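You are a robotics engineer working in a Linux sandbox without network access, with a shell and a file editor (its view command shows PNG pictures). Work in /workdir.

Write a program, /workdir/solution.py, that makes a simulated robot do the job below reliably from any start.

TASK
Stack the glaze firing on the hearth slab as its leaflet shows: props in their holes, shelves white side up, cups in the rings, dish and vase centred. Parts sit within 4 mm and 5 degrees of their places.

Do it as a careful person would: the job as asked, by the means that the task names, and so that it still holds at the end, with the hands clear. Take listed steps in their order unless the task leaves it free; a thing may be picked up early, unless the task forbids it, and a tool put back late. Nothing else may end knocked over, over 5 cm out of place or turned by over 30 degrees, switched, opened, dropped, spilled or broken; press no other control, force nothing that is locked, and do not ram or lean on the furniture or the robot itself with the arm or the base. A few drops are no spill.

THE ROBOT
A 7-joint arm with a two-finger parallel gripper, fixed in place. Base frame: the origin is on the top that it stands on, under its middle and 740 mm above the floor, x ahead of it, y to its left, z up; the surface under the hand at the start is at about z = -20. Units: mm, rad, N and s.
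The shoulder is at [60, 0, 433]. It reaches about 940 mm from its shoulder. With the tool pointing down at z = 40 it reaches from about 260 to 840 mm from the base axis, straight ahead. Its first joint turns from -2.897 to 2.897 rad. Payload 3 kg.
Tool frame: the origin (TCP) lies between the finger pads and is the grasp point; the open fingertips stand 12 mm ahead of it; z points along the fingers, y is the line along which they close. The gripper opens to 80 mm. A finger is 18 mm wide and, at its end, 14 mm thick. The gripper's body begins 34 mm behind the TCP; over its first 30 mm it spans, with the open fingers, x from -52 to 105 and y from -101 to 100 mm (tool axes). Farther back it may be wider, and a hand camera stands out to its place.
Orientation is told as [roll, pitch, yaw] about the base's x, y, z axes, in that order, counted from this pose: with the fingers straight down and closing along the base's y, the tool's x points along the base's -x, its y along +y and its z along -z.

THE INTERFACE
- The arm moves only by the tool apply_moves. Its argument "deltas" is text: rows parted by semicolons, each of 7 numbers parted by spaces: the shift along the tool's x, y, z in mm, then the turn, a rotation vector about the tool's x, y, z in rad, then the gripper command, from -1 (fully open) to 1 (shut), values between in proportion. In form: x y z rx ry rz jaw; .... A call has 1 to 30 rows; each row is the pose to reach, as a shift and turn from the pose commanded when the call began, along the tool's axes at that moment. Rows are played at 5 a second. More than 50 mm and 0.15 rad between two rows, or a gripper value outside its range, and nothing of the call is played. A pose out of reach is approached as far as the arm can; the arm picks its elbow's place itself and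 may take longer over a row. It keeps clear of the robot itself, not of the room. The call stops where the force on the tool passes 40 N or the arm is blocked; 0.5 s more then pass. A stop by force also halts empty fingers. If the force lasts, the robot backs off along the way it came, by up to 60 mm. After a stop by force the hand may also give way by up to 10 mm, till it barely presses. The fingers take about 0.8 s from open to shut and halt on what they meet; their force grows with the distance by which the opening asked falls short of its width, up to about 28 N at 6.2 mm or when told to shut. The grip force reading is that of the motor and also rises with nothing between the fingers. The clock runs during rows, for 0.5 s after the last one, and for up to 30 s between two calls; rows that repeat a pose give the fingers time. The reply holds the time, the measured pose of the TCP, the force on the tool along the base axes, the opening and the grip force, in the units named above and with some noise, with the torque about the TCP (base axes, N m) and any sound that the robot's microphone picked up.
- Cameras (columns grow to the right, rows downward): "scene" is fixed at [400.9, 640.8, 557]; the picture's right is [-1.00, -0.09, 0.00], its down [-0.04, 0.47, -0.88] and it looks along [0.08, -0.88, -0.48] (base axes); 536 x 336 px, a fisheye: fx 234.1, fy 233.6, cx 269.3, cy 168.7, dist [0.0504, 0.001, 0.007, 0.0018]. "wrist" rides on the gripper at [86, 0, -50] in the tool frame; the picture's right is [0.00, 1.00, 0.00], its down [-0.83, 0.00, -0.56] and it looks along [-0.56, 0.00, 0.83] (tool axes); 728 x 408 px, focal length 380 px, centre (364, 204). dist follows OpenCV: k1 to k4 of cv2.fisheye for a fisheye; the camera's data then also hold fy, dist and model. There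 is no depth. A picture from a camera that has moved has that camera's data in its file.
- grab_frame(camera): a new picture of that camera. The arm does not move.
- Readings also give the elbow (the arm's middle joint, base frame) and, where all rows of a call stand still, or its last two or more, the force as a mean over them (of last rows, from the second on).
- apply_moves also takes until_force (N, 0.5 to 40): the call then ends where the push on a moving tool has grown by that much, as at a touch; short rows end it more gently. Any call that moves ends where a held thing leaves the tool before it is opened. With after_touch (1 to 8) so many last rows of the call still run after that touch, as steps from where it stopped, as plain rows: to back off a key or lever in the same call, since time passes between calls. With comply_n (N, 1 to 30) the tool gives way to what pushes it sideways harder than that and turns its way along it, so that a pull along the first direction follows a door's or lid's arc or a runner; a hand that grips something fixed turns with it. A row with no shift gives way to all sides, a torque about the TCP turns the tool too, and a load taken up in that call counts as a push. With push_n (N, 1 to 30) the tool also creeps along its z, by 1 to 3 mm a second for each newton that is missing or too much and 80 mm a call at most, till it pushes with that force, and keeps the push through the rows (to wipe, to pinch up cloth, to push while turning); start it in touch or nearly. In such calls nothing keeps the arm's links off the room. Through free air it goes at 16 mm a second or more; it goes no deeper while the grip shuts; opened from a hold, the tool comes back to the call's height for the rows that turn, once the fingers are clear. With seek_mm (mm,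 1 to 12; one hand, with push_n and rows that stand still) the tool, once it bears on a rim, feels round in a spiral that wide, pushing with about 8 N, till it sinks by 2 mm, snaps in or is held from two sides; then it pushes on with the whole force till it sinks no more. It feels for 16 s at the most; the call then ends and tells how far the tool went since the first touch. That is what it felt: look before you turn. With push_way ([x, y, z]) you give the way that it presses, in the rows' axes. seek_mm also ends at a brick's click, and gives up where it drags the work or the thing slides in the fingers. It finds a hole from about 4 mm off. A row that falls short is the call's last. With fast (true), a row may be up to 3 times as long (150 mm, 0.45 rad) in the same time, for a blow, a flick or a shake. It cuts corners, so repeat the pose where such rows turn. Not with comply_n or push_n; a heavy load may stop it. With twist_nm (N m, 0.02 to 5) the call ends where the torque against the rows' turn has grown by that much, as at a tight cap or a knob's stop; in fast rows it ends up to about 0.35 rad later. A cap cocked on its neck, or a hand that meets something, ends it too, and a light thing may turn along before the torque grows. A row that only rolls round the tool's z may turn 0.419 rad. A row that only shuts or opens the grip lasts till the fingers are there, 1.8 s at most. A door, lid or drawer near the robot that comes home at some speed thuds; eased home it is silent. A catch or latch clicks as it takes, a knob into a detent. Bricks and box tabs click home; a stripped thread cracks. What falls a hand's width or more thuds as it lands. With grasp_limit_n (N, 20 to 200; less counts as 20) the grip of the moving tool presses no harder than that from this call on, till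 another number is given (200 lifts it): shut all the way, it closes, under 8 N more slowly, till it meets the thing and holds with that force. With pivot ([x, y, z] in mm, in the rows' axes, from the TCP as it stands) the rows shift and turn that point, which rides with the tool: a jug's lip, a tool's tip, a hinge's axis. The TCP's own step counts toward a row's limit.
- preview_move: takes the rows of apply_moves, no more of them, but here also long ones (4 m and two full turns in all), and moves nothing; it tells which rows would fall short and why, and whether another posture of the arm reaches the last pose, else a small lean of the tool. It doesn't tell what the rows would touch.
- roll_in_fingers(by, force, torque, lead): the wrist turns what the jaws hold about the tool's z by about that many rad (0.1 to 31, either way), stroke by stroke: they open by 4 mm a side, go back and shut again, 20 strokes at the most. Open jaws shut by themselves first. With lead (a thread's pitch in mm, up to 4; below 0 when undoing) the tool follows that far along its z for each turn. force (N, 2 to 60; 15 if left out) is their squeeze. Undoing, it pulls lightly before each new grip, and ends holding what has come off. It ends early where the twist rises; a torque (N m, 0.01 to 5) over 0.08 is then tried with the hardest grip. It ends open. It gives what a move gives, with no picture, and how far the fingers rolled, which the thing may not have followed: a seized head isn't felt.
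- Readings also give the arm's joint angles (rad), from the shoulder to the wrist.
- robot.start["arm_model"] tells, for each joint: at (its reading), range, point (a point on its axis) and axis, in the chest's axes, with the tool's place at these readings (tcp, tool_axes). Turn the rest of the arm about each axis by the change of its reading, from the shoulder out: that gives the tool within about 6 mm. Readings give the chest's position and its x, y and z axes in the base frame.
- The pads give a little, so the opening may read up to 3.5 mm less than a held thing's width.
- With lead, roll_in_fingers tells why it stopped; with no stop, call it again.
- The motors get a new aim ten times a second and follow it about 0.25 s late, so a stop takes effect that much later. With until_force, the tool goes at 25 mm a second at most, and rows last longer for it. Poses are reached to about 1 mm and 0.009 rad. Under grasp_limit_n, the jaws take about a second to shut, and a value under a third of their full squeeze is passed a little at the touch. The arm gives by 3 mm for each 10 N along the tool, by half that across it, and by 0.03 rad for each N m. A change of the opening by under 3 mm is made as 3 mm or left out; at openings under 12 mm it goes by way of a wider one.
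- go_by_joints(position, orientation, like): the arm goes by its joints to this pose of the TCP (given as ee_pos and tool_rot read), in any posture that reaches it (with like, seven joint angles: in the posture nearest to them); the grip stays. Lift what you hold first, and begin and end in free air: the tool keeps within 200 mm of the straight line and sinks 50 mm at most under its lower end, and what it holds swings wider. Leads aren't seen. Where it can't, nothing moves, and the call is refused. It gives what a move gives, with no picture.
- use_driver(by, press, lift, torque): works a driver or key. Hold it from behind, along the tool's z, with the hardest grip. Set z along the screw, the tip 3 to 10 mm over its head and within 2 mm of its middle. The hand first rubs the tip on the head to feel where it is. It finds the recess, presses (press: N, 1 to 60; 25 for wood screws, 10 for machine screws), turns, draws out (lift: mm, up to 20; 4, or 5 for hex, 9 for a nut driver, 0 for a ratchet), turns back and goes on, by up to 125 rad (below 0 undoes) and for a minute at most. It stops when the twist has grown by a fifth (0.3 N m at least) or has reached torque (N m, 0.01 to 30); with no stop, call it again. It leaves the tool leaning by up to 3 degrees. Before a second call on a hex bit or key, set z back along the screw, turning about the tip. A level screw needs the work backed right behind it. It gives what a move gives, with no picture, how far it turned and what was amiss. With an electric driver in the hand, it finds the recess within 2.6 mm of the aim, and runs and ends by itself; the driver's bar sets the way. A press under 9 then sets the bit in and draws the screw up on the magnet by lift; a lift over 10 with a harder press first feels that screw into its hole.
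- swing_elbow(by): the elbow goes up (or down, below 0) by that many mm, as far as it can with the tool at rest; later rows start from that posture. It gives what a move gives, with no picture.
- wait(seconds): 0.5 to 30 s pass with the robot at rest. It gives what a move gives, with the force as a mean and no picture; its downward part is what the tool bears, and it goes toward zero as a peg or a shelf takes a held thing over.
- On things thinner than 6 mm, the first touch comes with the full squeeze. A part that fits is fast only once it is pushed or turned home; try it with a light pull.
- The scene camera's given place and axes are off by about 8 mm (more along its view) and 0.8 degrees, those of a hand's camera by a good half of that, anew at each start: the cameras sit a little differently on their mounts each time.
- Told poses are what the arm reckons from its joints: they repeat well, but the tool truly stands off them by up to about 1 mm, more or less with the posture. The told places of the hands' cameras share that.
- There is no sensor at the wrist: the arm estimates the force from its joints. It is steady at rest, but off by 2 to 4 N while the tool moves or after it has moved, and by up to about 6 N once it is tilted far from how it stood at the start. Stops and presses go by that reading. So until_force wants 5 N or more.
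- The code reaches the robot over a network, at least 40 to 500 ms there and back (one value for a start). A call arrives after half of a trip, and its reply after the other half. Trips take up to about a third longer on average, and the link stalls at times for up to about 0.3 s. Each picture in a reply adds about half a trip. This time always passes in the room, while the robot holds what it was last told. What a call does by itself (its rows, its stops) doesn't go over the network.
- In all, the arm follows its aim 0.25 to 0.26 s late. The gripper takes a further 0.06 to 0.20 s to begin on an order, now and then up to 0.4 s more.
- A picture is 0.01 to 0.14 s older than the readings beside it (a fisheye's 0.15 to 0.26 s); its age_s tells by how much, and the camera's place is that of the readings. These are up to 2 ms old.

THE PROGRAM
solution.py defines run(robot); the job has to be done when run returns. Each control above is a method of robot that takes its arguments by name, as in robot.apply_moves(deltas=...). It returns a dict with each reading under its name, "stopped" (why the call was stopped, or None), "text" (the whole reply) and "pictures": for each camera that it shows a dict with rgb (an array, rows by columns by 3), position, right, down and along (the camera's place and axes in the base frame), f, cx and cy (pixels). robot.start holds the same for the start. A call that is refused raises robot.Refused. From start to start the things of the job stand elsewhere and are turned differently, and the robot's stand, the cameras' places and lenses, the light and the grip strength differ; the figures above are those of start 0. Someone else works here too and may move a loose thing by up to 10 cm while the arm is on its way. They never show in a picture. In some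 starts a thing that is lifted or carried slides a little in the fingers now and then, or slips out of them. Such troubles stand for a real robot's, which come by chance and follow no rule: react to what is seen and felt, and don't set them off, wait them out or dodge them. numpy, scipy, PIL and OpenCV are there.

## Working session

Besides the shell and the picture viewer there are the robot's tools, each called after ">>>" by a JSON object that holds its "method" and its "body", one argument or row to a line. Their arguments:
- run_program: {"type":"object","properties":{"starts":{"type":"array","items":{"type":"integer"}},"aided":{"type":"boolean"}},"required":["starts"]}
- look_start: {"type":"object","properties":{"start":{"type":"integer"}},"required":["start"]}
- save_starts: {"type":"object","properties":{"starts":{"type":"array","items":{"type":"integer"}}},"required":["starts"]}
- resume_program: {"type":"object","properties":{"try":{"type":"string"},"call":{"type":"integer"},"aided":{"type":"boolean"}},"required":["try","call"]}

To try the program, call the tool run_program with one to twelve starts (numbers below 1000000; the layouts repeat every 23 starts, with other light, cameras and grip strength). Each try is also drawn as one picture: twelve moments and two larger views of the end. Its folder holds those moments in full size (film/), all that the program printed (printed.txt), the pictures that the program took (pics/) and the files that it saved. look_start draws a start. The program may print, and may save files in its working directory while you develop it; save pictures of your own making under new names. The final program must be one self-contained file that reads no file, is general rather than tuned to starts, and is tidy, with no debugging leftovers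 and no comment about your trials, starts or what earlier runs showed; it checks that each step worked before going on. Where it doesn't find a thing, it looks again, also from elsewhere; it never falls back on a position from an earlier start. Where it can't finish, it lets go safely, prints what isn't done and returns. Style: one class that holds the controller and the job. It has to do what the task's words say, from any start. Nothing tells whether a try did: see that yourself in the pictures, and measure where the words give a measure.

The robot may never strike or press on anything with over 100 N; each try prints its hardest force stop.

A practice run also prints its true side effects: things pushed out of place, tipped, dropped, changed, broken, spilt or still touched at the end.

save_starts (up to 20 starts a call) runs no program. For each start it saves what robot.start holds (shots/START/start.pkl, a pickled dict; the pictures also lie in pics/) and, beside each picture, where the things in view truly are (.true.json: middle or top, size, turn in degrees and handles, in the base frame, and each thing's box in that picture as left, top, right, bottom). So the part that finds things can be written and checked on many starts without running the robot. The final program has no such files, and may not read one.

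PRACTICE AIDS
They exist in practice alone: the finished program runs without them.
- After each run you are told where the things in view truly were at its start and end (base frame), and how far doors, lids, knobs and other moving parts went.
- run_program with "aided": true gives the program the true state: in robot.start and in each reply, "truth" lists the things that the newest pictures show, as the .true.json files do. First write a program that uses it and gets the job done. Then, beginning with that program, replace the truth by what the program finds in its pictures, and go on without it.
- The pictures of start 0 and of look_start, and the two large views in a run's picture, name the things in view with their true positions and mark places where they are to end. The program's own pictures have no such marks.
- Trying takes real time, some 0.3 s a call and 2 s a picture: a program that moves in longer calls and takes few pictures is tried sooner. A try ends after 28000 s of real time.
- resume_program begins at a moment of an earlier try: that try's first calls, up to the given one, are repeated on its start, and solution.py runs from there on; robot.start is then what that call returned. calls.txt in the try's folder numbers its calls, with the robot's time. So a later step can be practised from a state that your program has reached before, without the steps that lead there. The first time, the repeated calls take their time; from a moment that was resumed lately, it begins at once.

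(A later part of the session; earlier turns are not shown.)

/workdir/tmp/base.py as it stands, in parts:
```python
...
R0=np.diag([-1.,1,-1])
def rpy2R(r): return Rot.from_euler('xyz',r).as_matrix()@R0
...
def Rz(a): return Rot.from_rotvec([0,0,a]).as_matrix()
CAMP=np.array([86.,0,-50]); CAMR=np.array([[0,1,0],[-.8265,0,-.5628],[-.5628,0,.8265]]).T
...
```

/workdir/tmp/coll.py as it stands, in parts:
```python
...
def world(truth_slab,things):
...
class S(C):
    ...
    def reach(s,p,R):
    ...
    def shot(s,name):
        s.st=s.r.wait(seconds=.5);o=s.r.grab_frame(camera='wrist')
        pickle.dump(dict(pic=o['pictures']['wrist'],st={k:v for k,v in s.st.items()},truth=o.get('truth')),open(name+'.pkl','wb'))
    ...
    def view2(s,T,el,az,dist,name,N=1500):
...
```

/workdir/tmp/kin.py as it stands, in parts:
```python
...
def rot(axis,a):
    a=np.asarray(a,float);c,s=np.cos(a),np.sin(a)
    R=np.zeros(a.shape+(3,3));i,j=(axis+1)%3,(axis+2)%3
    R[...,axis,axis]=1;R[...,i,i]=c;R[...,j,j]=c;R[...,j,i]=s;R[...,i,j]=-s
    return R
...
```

View /workdir/tmp/m1.png

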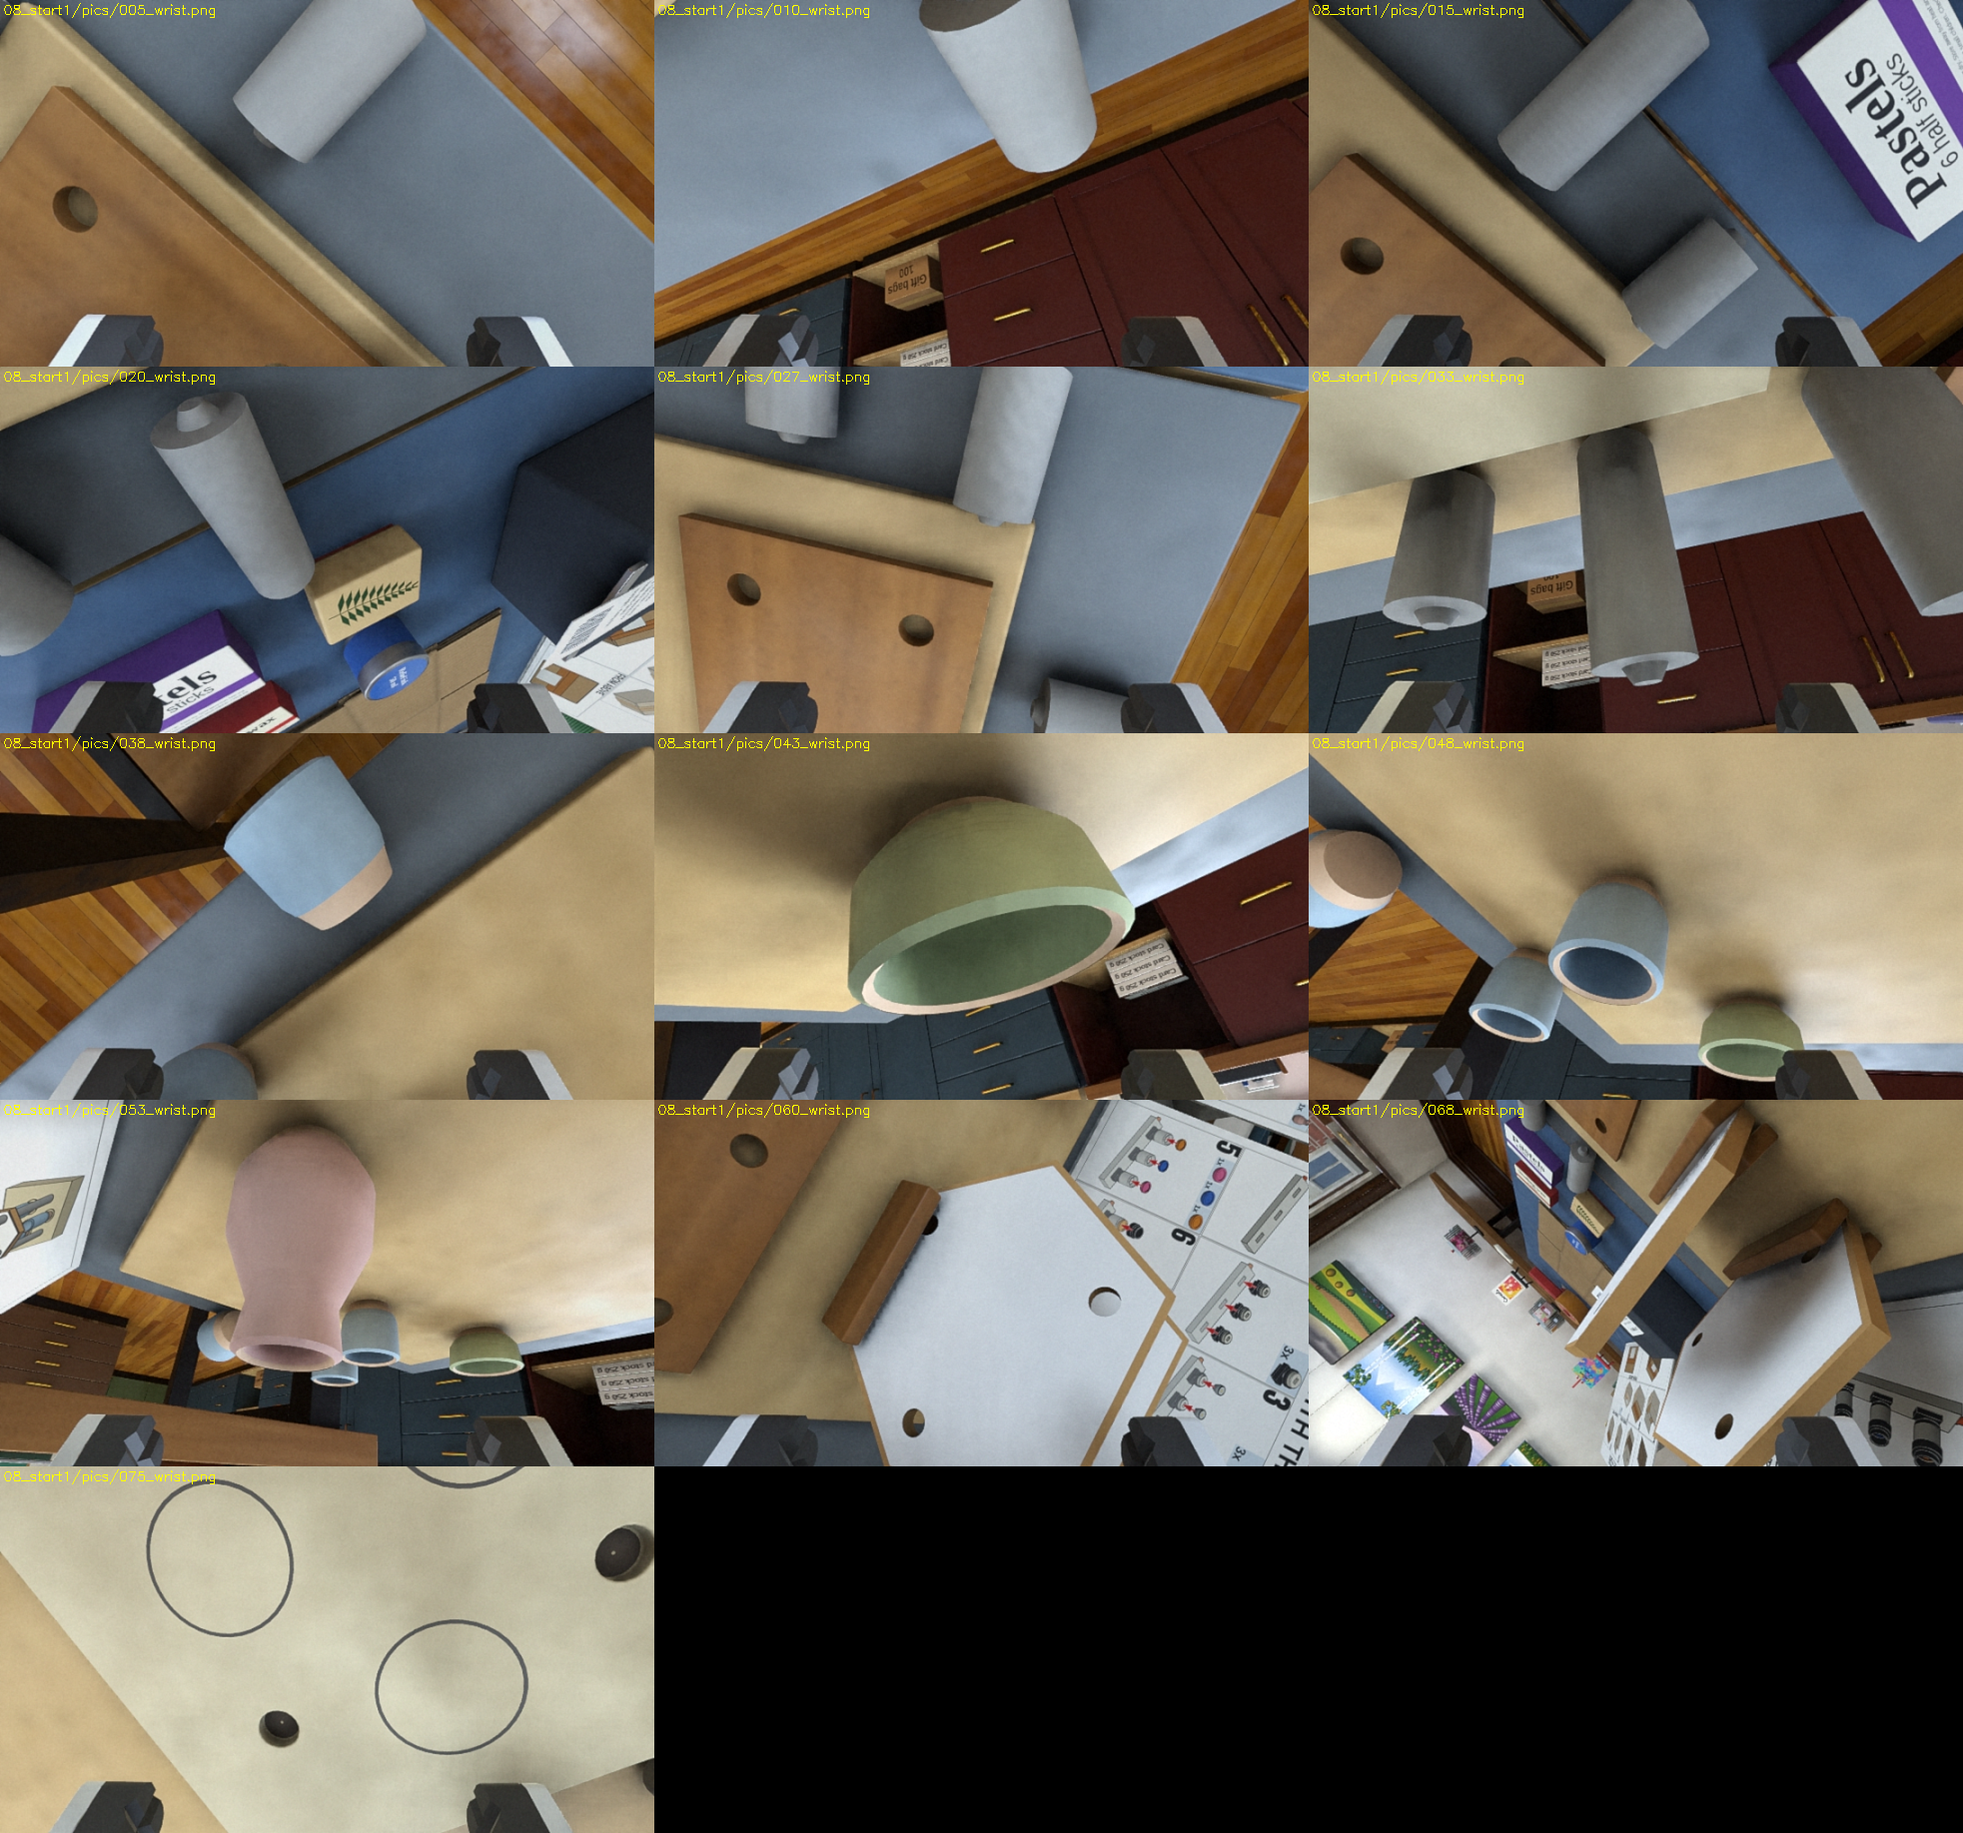

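```bash
cd /workdir; cat tmp/base.py tmp/kin.py tmp/coll.py > solution.py; cat >> solution.py <<'E'
def run(robot):
    c=S(robot)
    c.W=world(np.array([534,322.]),robot.start['truth'])
    T=np.array([534,322,17.])
    def tv(yaw,lean,laz,dist,name):
        R=Rot.from_rotvec(np.radians(lean)*np.array([np.sin(np.radians(laz)),-np.cos(np.radians(laz)),0])).as_matrix()@Rz(np.radians(yaw))@R0
        Rc=R@CAMR;a=Rc[:,2]-.1*Rc[:,1]
        if c.reach(T-a*dist-R@CAMP,R): c.shot(name)
    tv(-45,0,0,270,'c0');tv(-90,25,45,260,'c1');tv(-135,30,45,260,'c2');tv(0,0,0,260,'c3');tv(45,0,0,260,'c4');tv(45,20,225,230,'c5');tv(90,0,0,260,'c6');tv(135,0,0,260,'c7');tv(135,30,0,260,'c8');tv(180,20,30,260,'c9');tv(200,35,30,380,'c10')
    c.view2([454,698,-7],45,45,170,'d0')
    c.view2([270,693,-7],88,45,200,'d1')
    c.view2([340,728,-7],88,45,200,'d2')
    c.view2([270,693,-7],55,-45,170,'d3')
    c.view2([585,456,-8],35,-45,160,'d4')
    c.view2([272,463,70],60,135,330,'d5')
    c.view2([272,463,70],60,225,330,'d6')
    c.view2([350,130,120],40,135,420,'d7')
E
```

```text
(no output)
```

>>> {"method": "run_program", "body": {
  "starts": [1],
  "aided": true
}}

```text
start 1: the program ran to its end; ended at 100 s after 74 calls; force stops 0; side effects: none; picture: runs/009_start1/film.png
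truly, at the start (base frame, mm): tall kiln prop middle [585.0, 456.0, 31.0], turned 10.0 degrees; tall kiln prop middle [524.0, 500.0, 31.0], turned -94.0 degrees; tall kiln prop middle [270.0, 693.0, -7.0], turned 45.0 degrees; glazed sake cup middle [846.0, 74.0, 12.0], turned -66.0 degrees; glazed sake cup middle [764.0, 106.0, 12.0], turned -155.0 degrees; glazed sake cup middle [810.0, -26.0, 0.0], turned 45.0 degrees; kiln shelf middle [302.0, 493.0, 71.0], turned 141.0 degrees; short kiln prop middle [626.0, 413.0, 19.0], turned 148.0 degrees; short kiln prop middle [340.0, 728.0, -5.0], turned 44.0 degrees; short kiln prop middle [454.0, 698.0, -7.0], turned 135.0 degrees; glazed salt dish middle [817.0, 204.0, 7.0], turned -108.0 degrees; kiln shelf middle [242.0, 433.0, 71.0], turned 141.0 degrees; glazed posy vase middle [615.0, 81.0, 33.0], turned 95.0 degrees; leaflet middle [494.0, -30.0, 113.0], turned 136.0 degrees; badge bowl middle [672.0, -403.0, 131.0], turned 45.0 degrees
truly, at the end (base frame, mm): tall kiln prop middle [585.0, 456.0, 31.0], turned 10.0 degrees; tall kiln prop middle [524.0, 500.0, 31.0], turned -94.0 degrees; tall kiln prop middle [270.0, 693.0, -7.0], turned 45.0 degrees; glazed sake cup middle [846.0, 74.0, 12.0], turned -66.0 degrees; glazed sake cup middle [764.0, 106.0, 12.0], turned -155.0 degrees; glazed sake cup middle [810.0, -26.0, 0.0], turned 45.0 degrees; kiln shelf middle [302.0, 493.0, 71.0], turned 141.0 degrees; short kiln prop middle [626.0, 413.0, 19.0], turned 148.0 degrees; short kiln prop middle [340.0, 728.0, -5.0], turned 44.0 degrees; short kiln prop middle [454.0, 698.0, -7.0], turned 135.0 degrees; glazed salt dish middle [817.0, 204.0, 7.0], turned -108.0 degrees; kiln shelf middle [242.0, 433.0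, 71.0], turned 141.0 degrees; glazed posy vase middle [615.0, 81.0, 33.0], turned 95.0 degrees; leaflet middle [494.0, -30.0, 113.0], turned 136.0 degrees; leaflet middle [181.0, 280.0, 113.0], turned 135.0 degrees; hearth slab middle [534.0, 322.0, 5.0], turned 135.0 degrees
-0.02  0.    0.03 -0.01  0.08  0.   -0.07] [ 0.3  0.2 -0.1] None
goq 10.7 [-0.03  0.02  0.04 -0.02  0.09 -0.01 -0.09] [0.1 0.1 0.1] None
goq 14.1 [ 0.02 -0.01 -0.01 -0.01  0.05  0.01 -0.05] [0.1 0.2 0. ] None
goq 15.8 [ 0.01 -0.   -0.01 -0.    0.    0.   -0.  ] [ 0.2 -0.2  0.4] None
goq 19.5 [ 0.   -0.   -0.    0.    0.01 -0.   -0.01] [-0.1 -0.  -0.2] None
goq 23.0 [-0.01 -0.    0.01  0.   -0.01 -0.    0.  ] [-0.1 -0.3 -0.3] None
goq 26.7 [-0.01 -0.    0.01  0.   -0.01  0.    0.  ] [-0.7  0.2  0.1] None
goq 30.3 [-0.02  0.01  0.02 -0.   -0.02  0.01  0.02] [-0.3 -0.  -0.6] None
goq 33.9 [ 0.   -0.   -0.01 -0.    0.01 -0.    0.  ] [-0.1  0.3  0.1] None
goq 35.8 [-0.02  0.    0.02 -0.   -0.02  0.    0.02] [-0.1 -0.3 -0. ] None
goq 39.5 [ 0.02  0.   -0.03  0.    0.04 -0.01 -0.04] [-0.  -0.7 -0.2] None
goq 42.8 [ 0.03  0.   -0.04  0.01  0.06  0.   -0.07] [-0.1  0.2 -0.1] None
goq 46.8 [ 0.02  0.01 -0.03 -0.01 -0.   -0.02  0.01] [ 0.5 -0.1 -0.8] None
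goq 48.9 [-0.01 -0.    0.01 -0.   -0.01  0.01  0.01] [ 0.2  0.2 -0.1] None
goq 51.1 [ 0.   -0.    0.    0.    0.01 -0.   -0.  ] [-0.5 -0.   0.4] None
goq 54.8 [-0.01  0.    0.01 -0.   -0.02 -0.    0.01] [-0.2 -0.4 -0.1] None
goq 58.1 [ 0.01 -0.   -0.01 -0.    0.01 -0.   -0.  ] [0.1 0.4 0.3] None
goq 59.6 [-0.02 -0.01  0.03  0.01 -0.02 -0.02  0.  ] [ 0.2 -0.4 -0.2] None
goq 62.8 [ 0.02  0.   -0.02  0.    0.03  0.01 -0.02] [ 0.1 -0.6 -0.1] None
goq 64.4 [-0.01 -0.01  0.02  0.01 -0.02 -0.01  0.01] [-0.  -0.1  0.3] None
goq 67.7 [ 0.   -0.   -0.01  0.01  0.01 -0.01 -0.01] [ 0.5 -0.6  0.3] None
goq 68.9 [-0. -0.  0. -0. -0.  0.  0.] [ 0.3 -1.1 -0.7] None
goq 72.7 [ 0.    0.   -0.   -0.    0.    0.   -0.01] [0.5 0.3 0.3] None
goq 74.7 [-0.03 -0.    0.03 -0.   -0.02  0.    0.01] [ 0.4 -0.2  0.4] None
goq 76.7 [-0.06  0.    0.06  0.   -0.04 -0.    0.02] [ 0.3 -0.2 -0.1] None
goq 78.7 [-0.06  0.    0.06 -0.   -0.02  0.    0.01] [-0.1  0.5  0.5] None
goq 82.3 [ 0. -0. -0.  0.  0.  0. -0.] [-0.4 -0.5 -0.1] None
goq 84.1 [ 0.01  0.   -0.01 -0.    0.    0.    0.  ] [ 0.4 -0.  -0. ] None
goq 85.9 [-0.01 -0.    0.01  0.   -0.01 -0.    0.01] [-0.2  0.6  0.3] None
goq 87.7 [-0.01  0.    0.01 -0.   -0.01 -0.    0.  ] [-0.4 -0.  -0.3] None
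goq 91.7 [-0.04 -0.    0.04  0.   -0.02 -0.01  0.02] [-0.3  0.   0.4] None
goq 94.0 [-0.05 -0.    0.05 -0.   -0.02 -0.    0.01] [-0.2  0.1 -0.1] None
goq 96.2 [-0.13 -0.01  0.13  0.   -0.01 -0.    0.01] [-0.2 -0.2 -0.2] None
goq 98.4 [-0.02  0.    0.02 -0.    0.01  0.   -0.01] [-0.3 -0.5 -0. ] None
```

```bash
cd /workdir; cat > tmp/cal.py <<'E'
import sys;sys.path.insert(0,'tmp')
from base import *;from kin import *
import glob
from scipy.optimize import least_squares
CAMR=Rot.from_matrix(CAMR).as_matrix()
def load(f):
    d=pickle.load(open(f,'rb'));w=d['pic'];Rc=Rot.from_matrix(np.array([w['right'],w['down'],w['along']]).T).as_matrix()
    R=Rc@CAMR.T;p=w['position']-R@CAMP
    return dict(rgb=w['rgb'],R=R,p=p,off=p-d['st']['ee_pos'],name=f,dR=Rot.from_matrix(R.T@rpy2R(d['st']['tool_rot'])).as_rotvec(),g=cv2.GaussianBlur(w['rgb'].astype(np.float32).mean(2),(0,0),.6))
def cam(v,m): return v['p']+v['R']@(CAMP+m[:3]),v['R']@CAMR@Rot.from_rotvec(m[3:6]).as_matrix(),380.4+m[6]
def proj(c,P):
    X=(P-c[0])@c[1];return X[:,:2]/X[:,2:]*c[2]+[363.5,203.5]
def slabpts(x):
    a=np.linspace(0,2*np.pi,40,endpoint=False);P=[];T=[];K=[]
    for k in range(3):
        for off,R,r,kind in((-90,x[4],x[5],0),(90,x[6],x[7],1)):
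            b=np.radians(off+120*k);P.append(np.c_[R*np.cos(b)+r*np.cos(a),R*np.sin(b)+r*np.sin(a)]);T.append(np.c_[np.cos(a),np.sin(a)]);K+=[kind]*40
    for k in range(4):
        n=np.array([np.cos(k*np.pi/2),np.sin(k*np.pi/2)]);t=np.array([-n[1],n[0]]);s=np.linspace(-90,90,25)
        P.append(n*x[8]+s[:,None]*t);T.append(np.tile(n,(25,1)));K+=[2]*25
    R=rot(2,x[3]);P=np.c_[np.vstack(P),np.zeros(len(K))]@R.T+x[:3];N=np.c_[np.vstack(T),np.zeros(len(K))]@R.T
    return P,N,np.array(K)
if __name__=='__main__':
    V=[load(f) for f in sorted(glob.glob('runs/009_start1/c*.pkl'))]
    off=np.mean([v['off'] for v in V],0);print(off,np.std([v['off'] for v in V],0),np.mean([v['dR'] for v in V],0),np.std([v['dR'] for v in V],0))
    for v in V: v['p']=v['p']-off
    y=np.r_[np.zeros(7),534,322,17,np.radians(135),46,22,64,7,100]
    for w in(14,10,6,3,2,2):
        obs=[]
        for v in V:
            P,N,K=slabpts(y[7:]);c=cam(v,y);u=proj(c,P);t=proj(c,P+np.cross([0,0,.1],N))-u;t/=np.linalg.norm(t,axis=1)[:,None];n=np.c_[t[:,1],-t[:,0]]
            n*=np.sign((n*(proj(c,P+N*.1)-u)).sum(1))[:,None]
            s=np.arange(-w-2,w+2.01,.25);G=u[:,None]+s[None,:,None]*n[:,None]
            I=cv2.remap(v['g'],G[...,0].astype('f4'),G[...,1].astype('f4'),cv2.INTER_CUBIC)
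            ridge=(np.minimum(I[:,:-16],I[:,16:])-I[:,8:-8])*.2+(I[:,:-16]+I[:,16:]-2*I[:,8:-8])*.4;gr=I[:,10:-6]-I[:,6:-10]
            S=np.where((K==0)[:,None],ridge,np.where((K==1)[:,None],gr,-gr));j=S.argmax(1);d=s[8:-8][j]
            ok=(S.max(1)>8)&(u[:,0]>5)&(u[:,0]<722)&(u[:,1]>5)&(u[:,1]<340)
            obs.append((ok,u+d[:,None]*n,n,K))
        def res(y):
            P,N,K=slabpts(y[7:]);return np.concatenate([((proj(cam(v,y),P)-o[1])*o[2]).sum(1)[o[0]] for v,o in zip(V,obs)])
        r=least_squares(res,y,loss='cauchy',f_scale=max(w/6,.4),x_scale=[1,1,1,.003,.003,.003,1,1,1,1,.01,1,1,1,1,1]);y=r.x
        print(w,np.round(y,3),np.median(np.abs(r.fun)))
    for v,o in zip(V,obs):
        def res1(d):
            P,N,K=slabpts(y[7:]+np.r_[d,np.zeros(5)]);return ((proj(cam(v,y),P)-o[1])*o[2]).sum(1)[o[0]]
        r=least_squares(res1,np.zeros(4),loss='cauchy',f_scale=.4,x_scale=[1,1,1,.01]);print(v['name'],np.round(r.x,3),np.median(np.abs(r.fun)).round(2))
    pickle.dump((y,off),open('tmp/cal1.pkl','wb'))
E
python3 tmp/cal.py
```

```text
[-1.6223461  -0.45225948  0.01324547] [0.1692451  0.19118944 0.15049228] [-0.00027688 -0.0005754   0.00108238] [0.00071454 0.00061989 0.00040701]
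14 [-5.68200e+00  4.26900e+00  9.62800e+00  1.00000e-03 -8.00000e-03
  1.00000e-03 -6.99700e+00  5.36756e+02  3.25630e+02  1.65520e+01
  2.35400e+00  4.70850e+01  2.22130e+01  6.52950e+01  6.26900e+00
  1.02088e+02] 0.5935531513852635
10 [-5.95400e+00  4.08900e+00  1.02450e+01  2.00000e-03 -7.00000e-03
 -3.00000e-03 -5.22600e+00  5.36855e+02  3.25707e+02  1.63350e+01
  2.35800e+00  4.67850e+01  2.24460e+01  6.50080e+01  7.03000e+00
  1.01466e+02] 0.21586593154544437
6 [-6.01100e+00  3.96300e+00  1.05540e+01  2.00000e-03 -6.00000e-03
 -3.00000e-03 -3.03700e+00  5.36876e+02  3.25725e+02  1.62910e+01
  2.35700e+00  4.64800e+01  2.22970e+01  6.45920e+01  6.99600e+00
  1.00770e+02] 0.20297824993674618
3 [-6.01800e+00  3.88300e+00  1.07990e+01  2.00000e-03 -6.00000e-03
 -3.00000e-03 -1.53600e+00  5.36865e+02  3.25714e+02  1.62720e+01
  2.35700e+00  4.62650e+01  2.22030e+01  6.42990e+01  6.97100e+00
  1.00323e+02] 0.22561159855540694
2 [-6.04800e+00  3.87400e+00  1.08990e+01  1.00000e-03 -6.00000e-03
 -3.00000e-03 -1.74800e+00  5.36865e+02  3.25716e+02  1.62610e+01
  2.35800e+00  4.62750e+01  2.22070e+01  6.43170e+01  6.97800e+00
  1.00343e+02] 0.24262742098882428
2 [-6.00900e+00  3.86000e+00  1.08300e+01  2.00000e-03 -6.00000e-03
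 -3.00000e-03 -1.53000e+00  5.36859e+02  3.25713e+02  1.62770e+01
  2.35800e+00  4.62620e+01  2.21990e+01  6.42900e+01  6.97300e+00
  1.00314e+02] 0.24283134810582285
runs/009_start1/c0.pkl [-0.031 -0.244  0.043 -0.   ] 0.09
runs/009_start1/c1.pkl [-0.105  0.136 -0.017 -0.   ] 0.08
runs/009_start1/c10.pkl [ 0.022 -0.023 -0.156 -0.   ] 0.06
runs/009_start1/c2.pkl [-0.102  0.074  0.079  0.   ] 0.11
runs/009_start1/c3.pkl [ 0.018  0.143  0.147 -0.   ] 0.08
runs/009_start1/c4.pkl [-0.032 -0.094 -0.177 -0.   ] 0.08
runs/009_start1/c5.pkl [0.176 0.084 0.008 0.   ] 0.11
runs/009_start1/c6.pkl [-0.086  0.149 -0.002 -0.   ] 0.09
runs/009_start1/c7.pkl [-0.168 -0.078 -0.052  0.   ] 0.11
runs/009_start1/c8.pkl [ 0.049 -0.065  0.052  0.   ] 0.1
runs/009_start1/c9.pkl [ 0.266 -0.143  0.068 -0.   ] 0.12
```

```bash
cd /workdir; cat > tmp/t4.py <<'E'
import sys;sys.path.insert(0,'tmp')
from cal import *
y,off=pickle.load(open('tmp/cal1.pkl','rb'))
def getv(f):
    v=load(f);v['p']=v['p']-off;return v
def draw(v,items,S=3):
    im=cv2.resize(v['rgb'][...,::-1],None,fx=S,fy=S,interpolation=cv2.INTER_CUBIC);c=cam(v,y)
    a=np.linspace(0,2*np.pi,48)
    for o,ax,prof in items:
        ax=np.array(ax,float);e=np.cross(ax,[.3,.5,.1]);e/=np.linalg.norm(e);f=np.cross(ax,e)
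        for r,h in prof:
            u=(proj(c,np.array(o)+h*ax+r*(np.cos(a)[:,None]*e+np.sin(a)[:,None]*f))+.5)*S
            for x in u:
                if np.abs(x).max()<9999: cv2.circle(im,(int(x[0]),int(x[1])),1,(0,0,255),-1)
    return im
if __name__=='__main__':
    T=[(13,6),(13,72),(3.5,78),(5,0)];Sh=[(13,6),(13,47),(3.5,53),(5,0)]
    it=[((585,456,-8),(0,0,1),T),((524,500,-8),(0,0,1),T),((626,413,-8),(0,0,1),Sh),((615,81,-8),(0,0,1),[(17,82),(26,30)]),((764,106,-8),(0,0,1),[(21,40)]),((817,204,-8),(0,0,1),[(28,30)])]
    ims=[draw(getv(f),it,1) for f in['runs/009_start1/c0.pkl','runs/009_start1/c6.pkl','runs/009_start1/c10.pkl','runs/009_start1/d4.pkl','runs/008_start1/b4.pkl','runs/008_start1/b7.pkl']]
    cv2.imwrite('tmp/m1.png',cv2.resize(np.vstack([np.hstack(ims[i:i+2]) for i in(0,2,4)]),None,fx=1.3,fy=1.3))
E
python3 tmp/t4.py
```

```text
(no output)
```

View /workdir/tmp/m1.png

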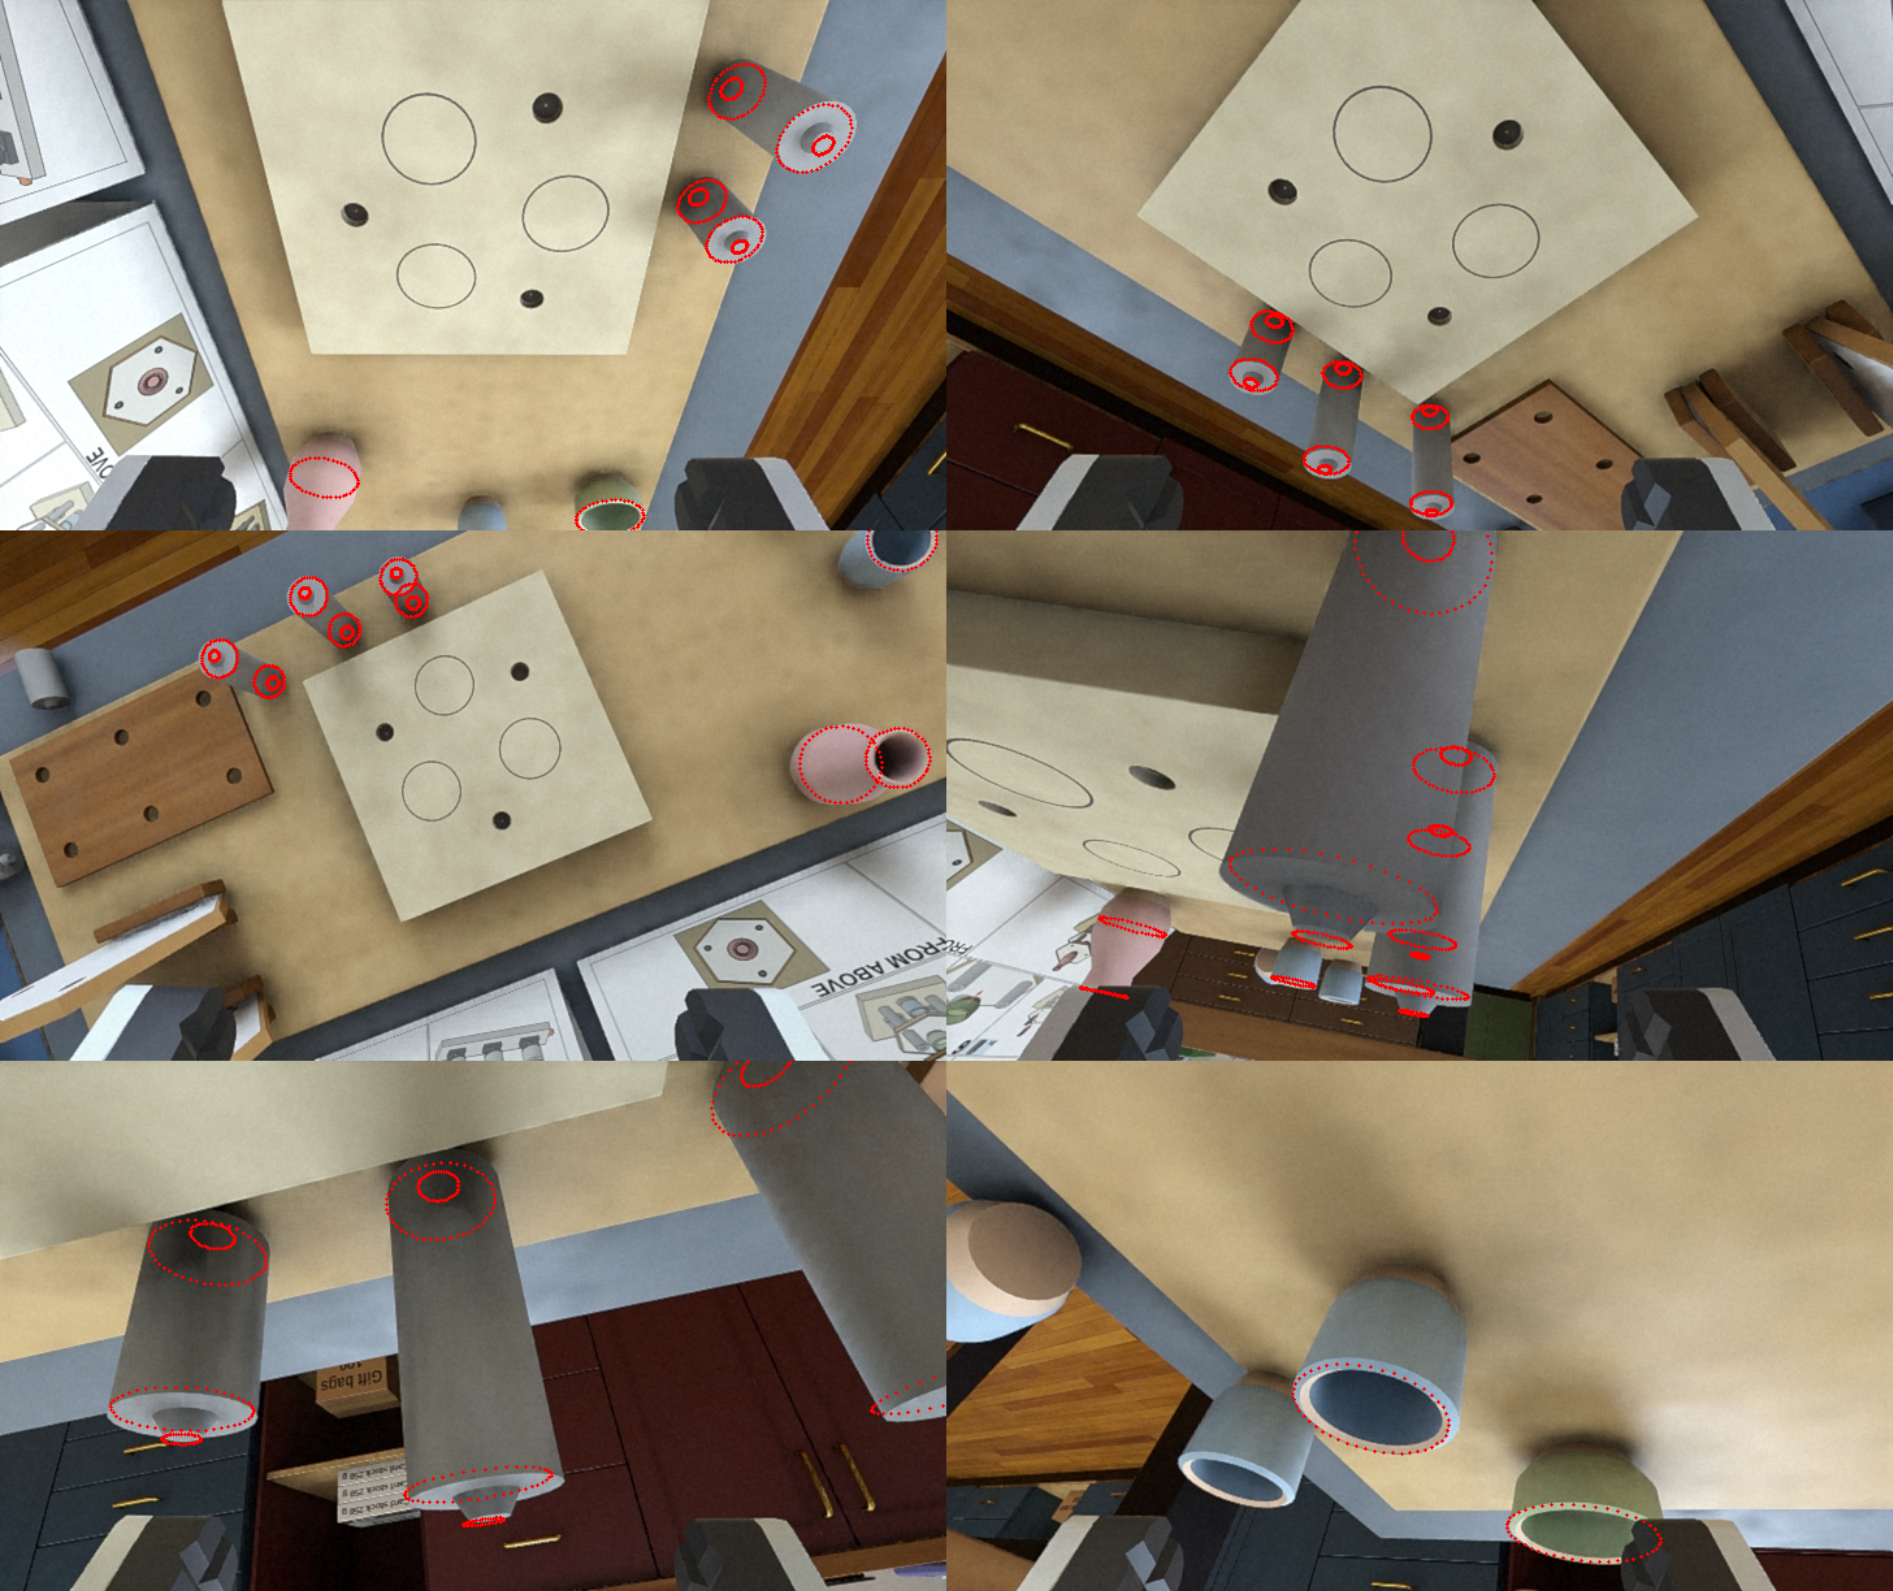

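```bash
cd /workdir; cat > tmp/t5.py <<'E'
import sys;sys.path.insert(0,'tmp')
from t4 import *
def unw(f,o,ax,h0,h1,w,S=7,gain=1):
    v=getv(f);c=cam(v,y);o=np.array(o,float);ax=np.array(ax,float);ax/=np.linalg.norm(ax)
    e=np.cross(ax,c[0]-o);e/=np.linalg.norm(e)
    H,Wd=np.meshgrid(np.arange(h1,h0,-1/S),np.arange(-w,w,1/S),indexing='ij')
    u=proj(c,o+H.reshape(-1,1)*ax+Wd.reshape(-1,1)*e).reshape(H.shape+(2,)).astype('f4')
    im=cv2.remap(np.ascontiguousarray(v['rgb'][...,::-1]),u[...,0],u[...,1],cv2.INTER_CUBIC);im=np.clip(im.astype(float)*gain,0,255).astype('u1')
    for h in range(int(np.ceil(h0/10)*10),int(h1)+1,10):
        cv2.putText(im,str(h),(0,int((h1-h)*S)),0,.4,(0,255,255))
        for x in range(-w//5*5,w,5): cv2.circle(im,(int((x+w)*S),int((h1-h)*S)),1,(0,0,255),-1)
    d=c[0]-o-ax*(h0+h1)/2
    cv2.putText(im,f[-7:-4]+' %d d%d'%(np.degrees(np.arcsin(d@ax/np.linalg.norm(d))),np.linalg.norm(d)),(30,12),0,.5,(0,255,255))
    return im
U=np.array([-1,1,0])/2**.5;Vv=np.array([1,1,0])/2**.5
A='runs/008_start1/';B='runs/009_start1/'
ims=[unw(B+'d1.pkl',np.array([270,693,-7])+U*39,-U,-8,88,18,gain=1.4),unw(B+'d2.pkl',np.array([270,693,-7])+U*39,-U,-8,88,18,gain=1.4),unw(B+'d3.pkl',np.array([270,693,-7])+U*39,-U,-8,88,18,gain=1.4),unw(B+'d2.pkl',np.array([340,728,-5])+U*26.5,-U-[0,0,.09],-8,88,18,gain=1.4),unw(B+'d0.pkl',np.array([454,698,-7])-Vv*26.5,Vv,-8,88,18,gain=1.4),unw(A+'b3.pkl',np.array([454,698,-7])-Vv*26.5,Vv,-8,88,18,gain=1.6),unw(A+'b4.pkl',[585,456,-8],[0,0,1],-8,88,18,gain=1.4)]
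im2=[unw(A+'b5.pkl',np.array([810,-26,0])+U*20,-U+[0,0,.035],-8,88,28),unw(A+'b8.pkl',[615,81,-8],[0,0,1],-8,88,32),unw(A+'b8.pkl',[817,204,-8],[0,0,1],-8,88,33),unw(A+'b6.pkl',[817,204,-8],[0,0,1],-8,88,33)]
a,b=np.hstack(ims),np.hstack(im2);w=max(a.shape[1],b.shape[1])
cv2.imwrite('tmp/m1.png',np.vstack([np.pad(x,((0,0),(0,w-x.shape[1]),(0,0))) for x in(a,b)]))
E
python3 tmp/t5.py
```

```text
(no output)
```

View /workdir/tmp/m1.png

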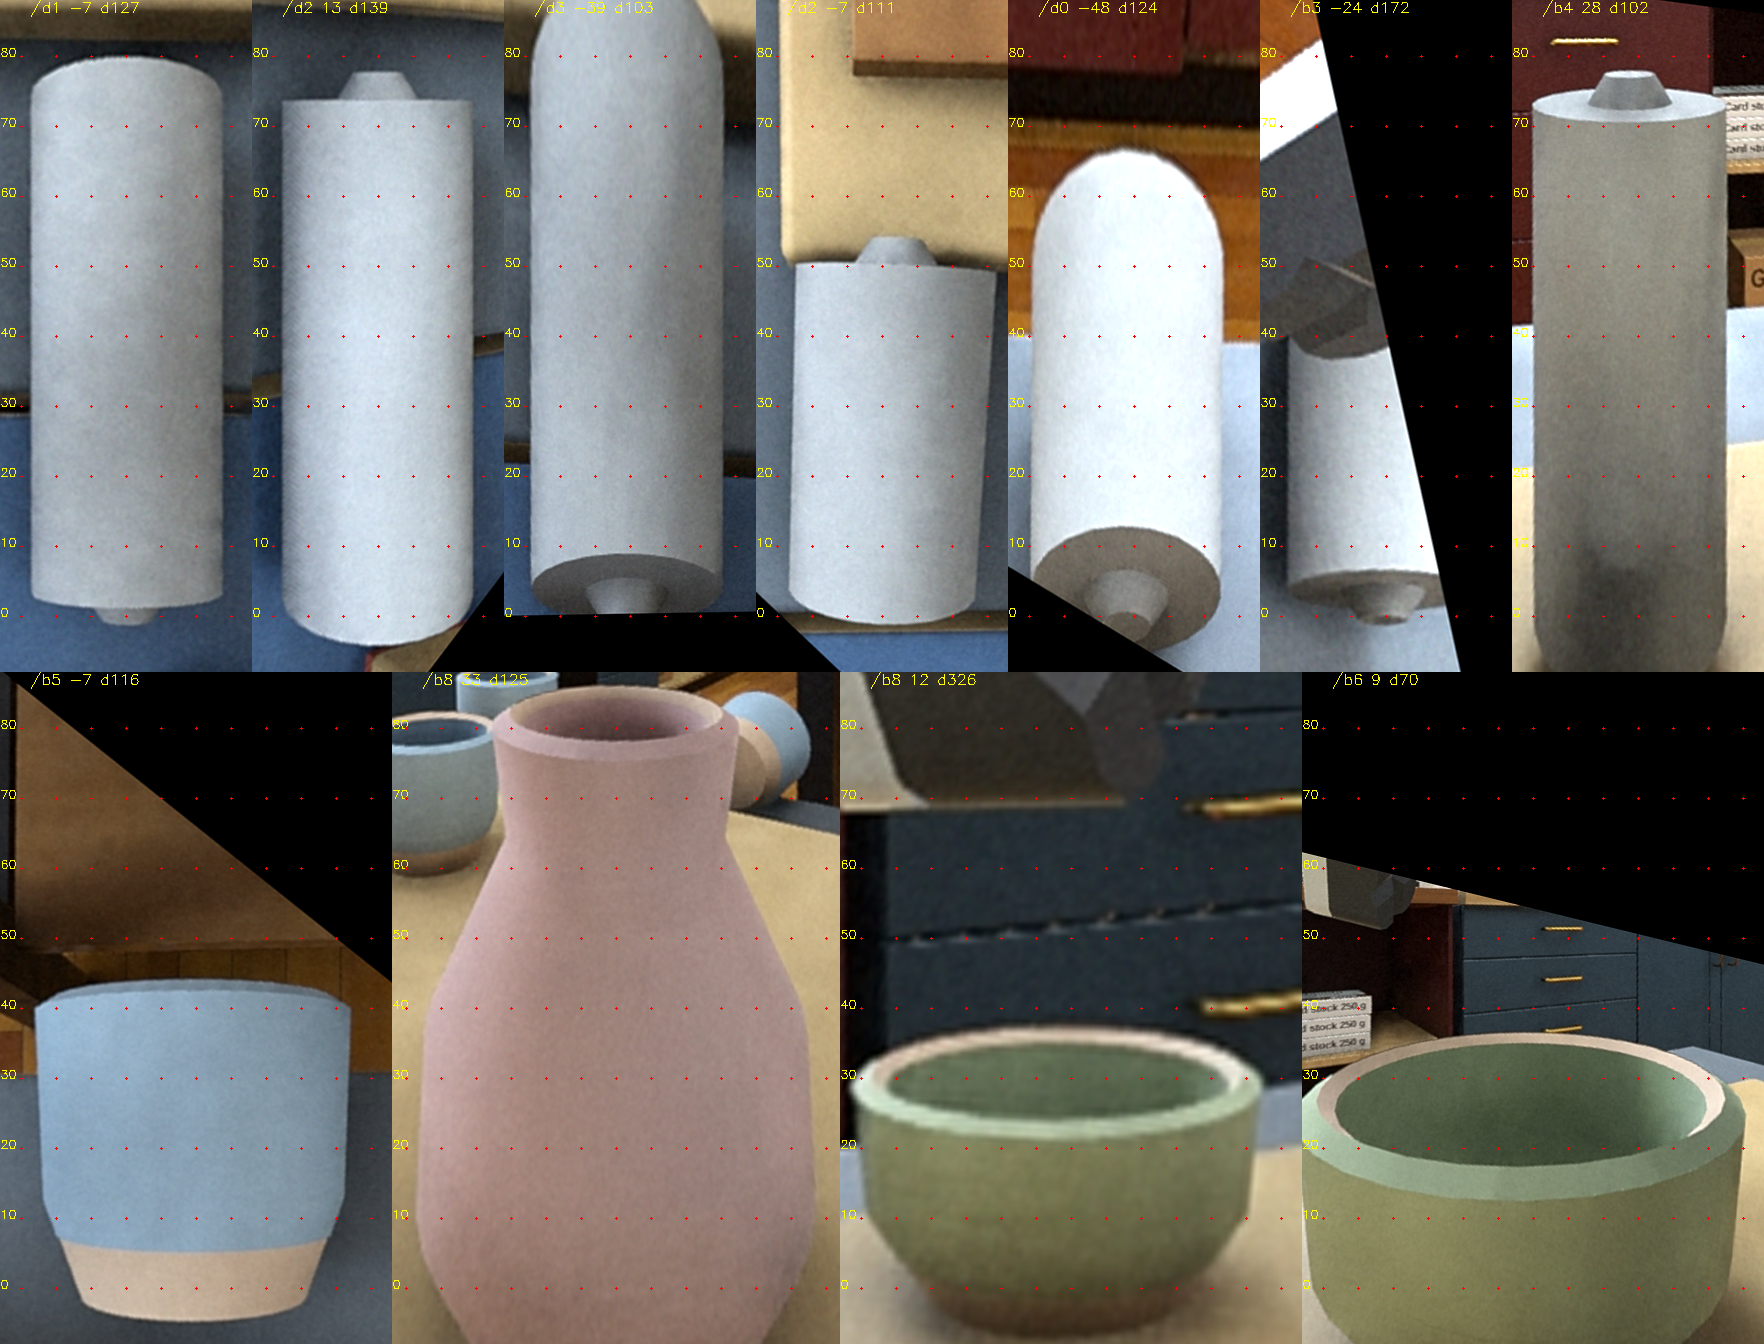

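```bash
cd /workdir; cat > tmp/t6.py <<'E'
import sys;sys.path.insert(0,'tmp')
from t4 import *
import itertools
RB=rot(2,y[10]);OB=np.r_[y[7:9],0]
def seg(im,c,a,b,col,S):
    P=np.linspace(a,b,60)@RB.T+OB;ok=((P-c[0])@c[1])[:,2]>20;u=(proj(c,P)+.5)*S
    for i in range(0,59,2):
        if ok[i] and ok[i+1] and np.abs(u[i]).max()<5000: cv2.line(im,tuple(u[i].astype(int)),tuple(u[i+1].astype(int)),col,1)
def bx(im,c,lo,hi,col,S,R=np.eye(3),o=np.zeros(3)):
    C=np.array(list(itertools.product(*zip(lo,hi))),float)@R.T+o
    for i in range(8):
        for k in(1,2,4):
            if i&k==0: seg(im,c,C[i],C[i|k],col,S)
def ray(f,uv):
    c=cam(getv(f),y);d=c[1]@np.r_[(np.array(uv)-[363.5,203.5])/c[2],1];return (c[0]-OB)@RB,d@RB
def onz(f,uv,z):
    o,d=ray(f,uv);return np.round(o+d*(z-o[2])/d[2],1)
def show(f,S=1.33):
    v=getv(f);im=cv2.resize(v['rgb'][...,::-1],None,fx=S,fy=S,interpolation=cv2.INTER_CUBIC);c=cam(v,y)
    bx(im,c,[-400,-160,-20],[400,160,-8],(0,0,255),S);bx(im,c,[165,-150,-8],[380,-32,0],(0,255,0),S)
    bx(im,c,[-450,-230,-20],[450,400,-20],(255,255,0),S)
    for Y in(47,132):
        Rs=rot(0,np.radians(80));H=np.array([[92*np.cos(k*np.pi/3),92*np.sin(k*np.pi/3),0] for k in range(7)])
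        for dz in(-5,5):
            P=(H+[0,0,dz])@Rs.T+[285,Y,71.3]
            for a,b in zip(P,P[1:]): seg(im,c,a,b,(255,0,255),S)
        bx(im,c,[235,Y-36,-8],[335,Y+6,22],(0,255,255),S)
    for X in(-220,220): bx(im,c,[-210,0,0],[210,8,300],(255,0,0),S,rot(0,np.radians(-30)),np.array([X,187,-20]))
    cv2.putText(im,f[-7:],(3,14),0,.5,(0,255,255));return im
if __name__=='__main__':
    A='runs/008_start1/';B='runs/009_start1/'
    ims=[show(f) for f in[B+'c10.pkl',B+'d5.pkl',B+'d6.pkl',B+'d7.pkl',A+'b5.pkl',B+'d2.pkl']]
    cv2.imwrite('tmp/m1.png',np.vstack([np.hstack(ims[i:i+2]) for i in(0,2,4)]))
E
python3 tmp/t6.py
```

```text
(no output)
```

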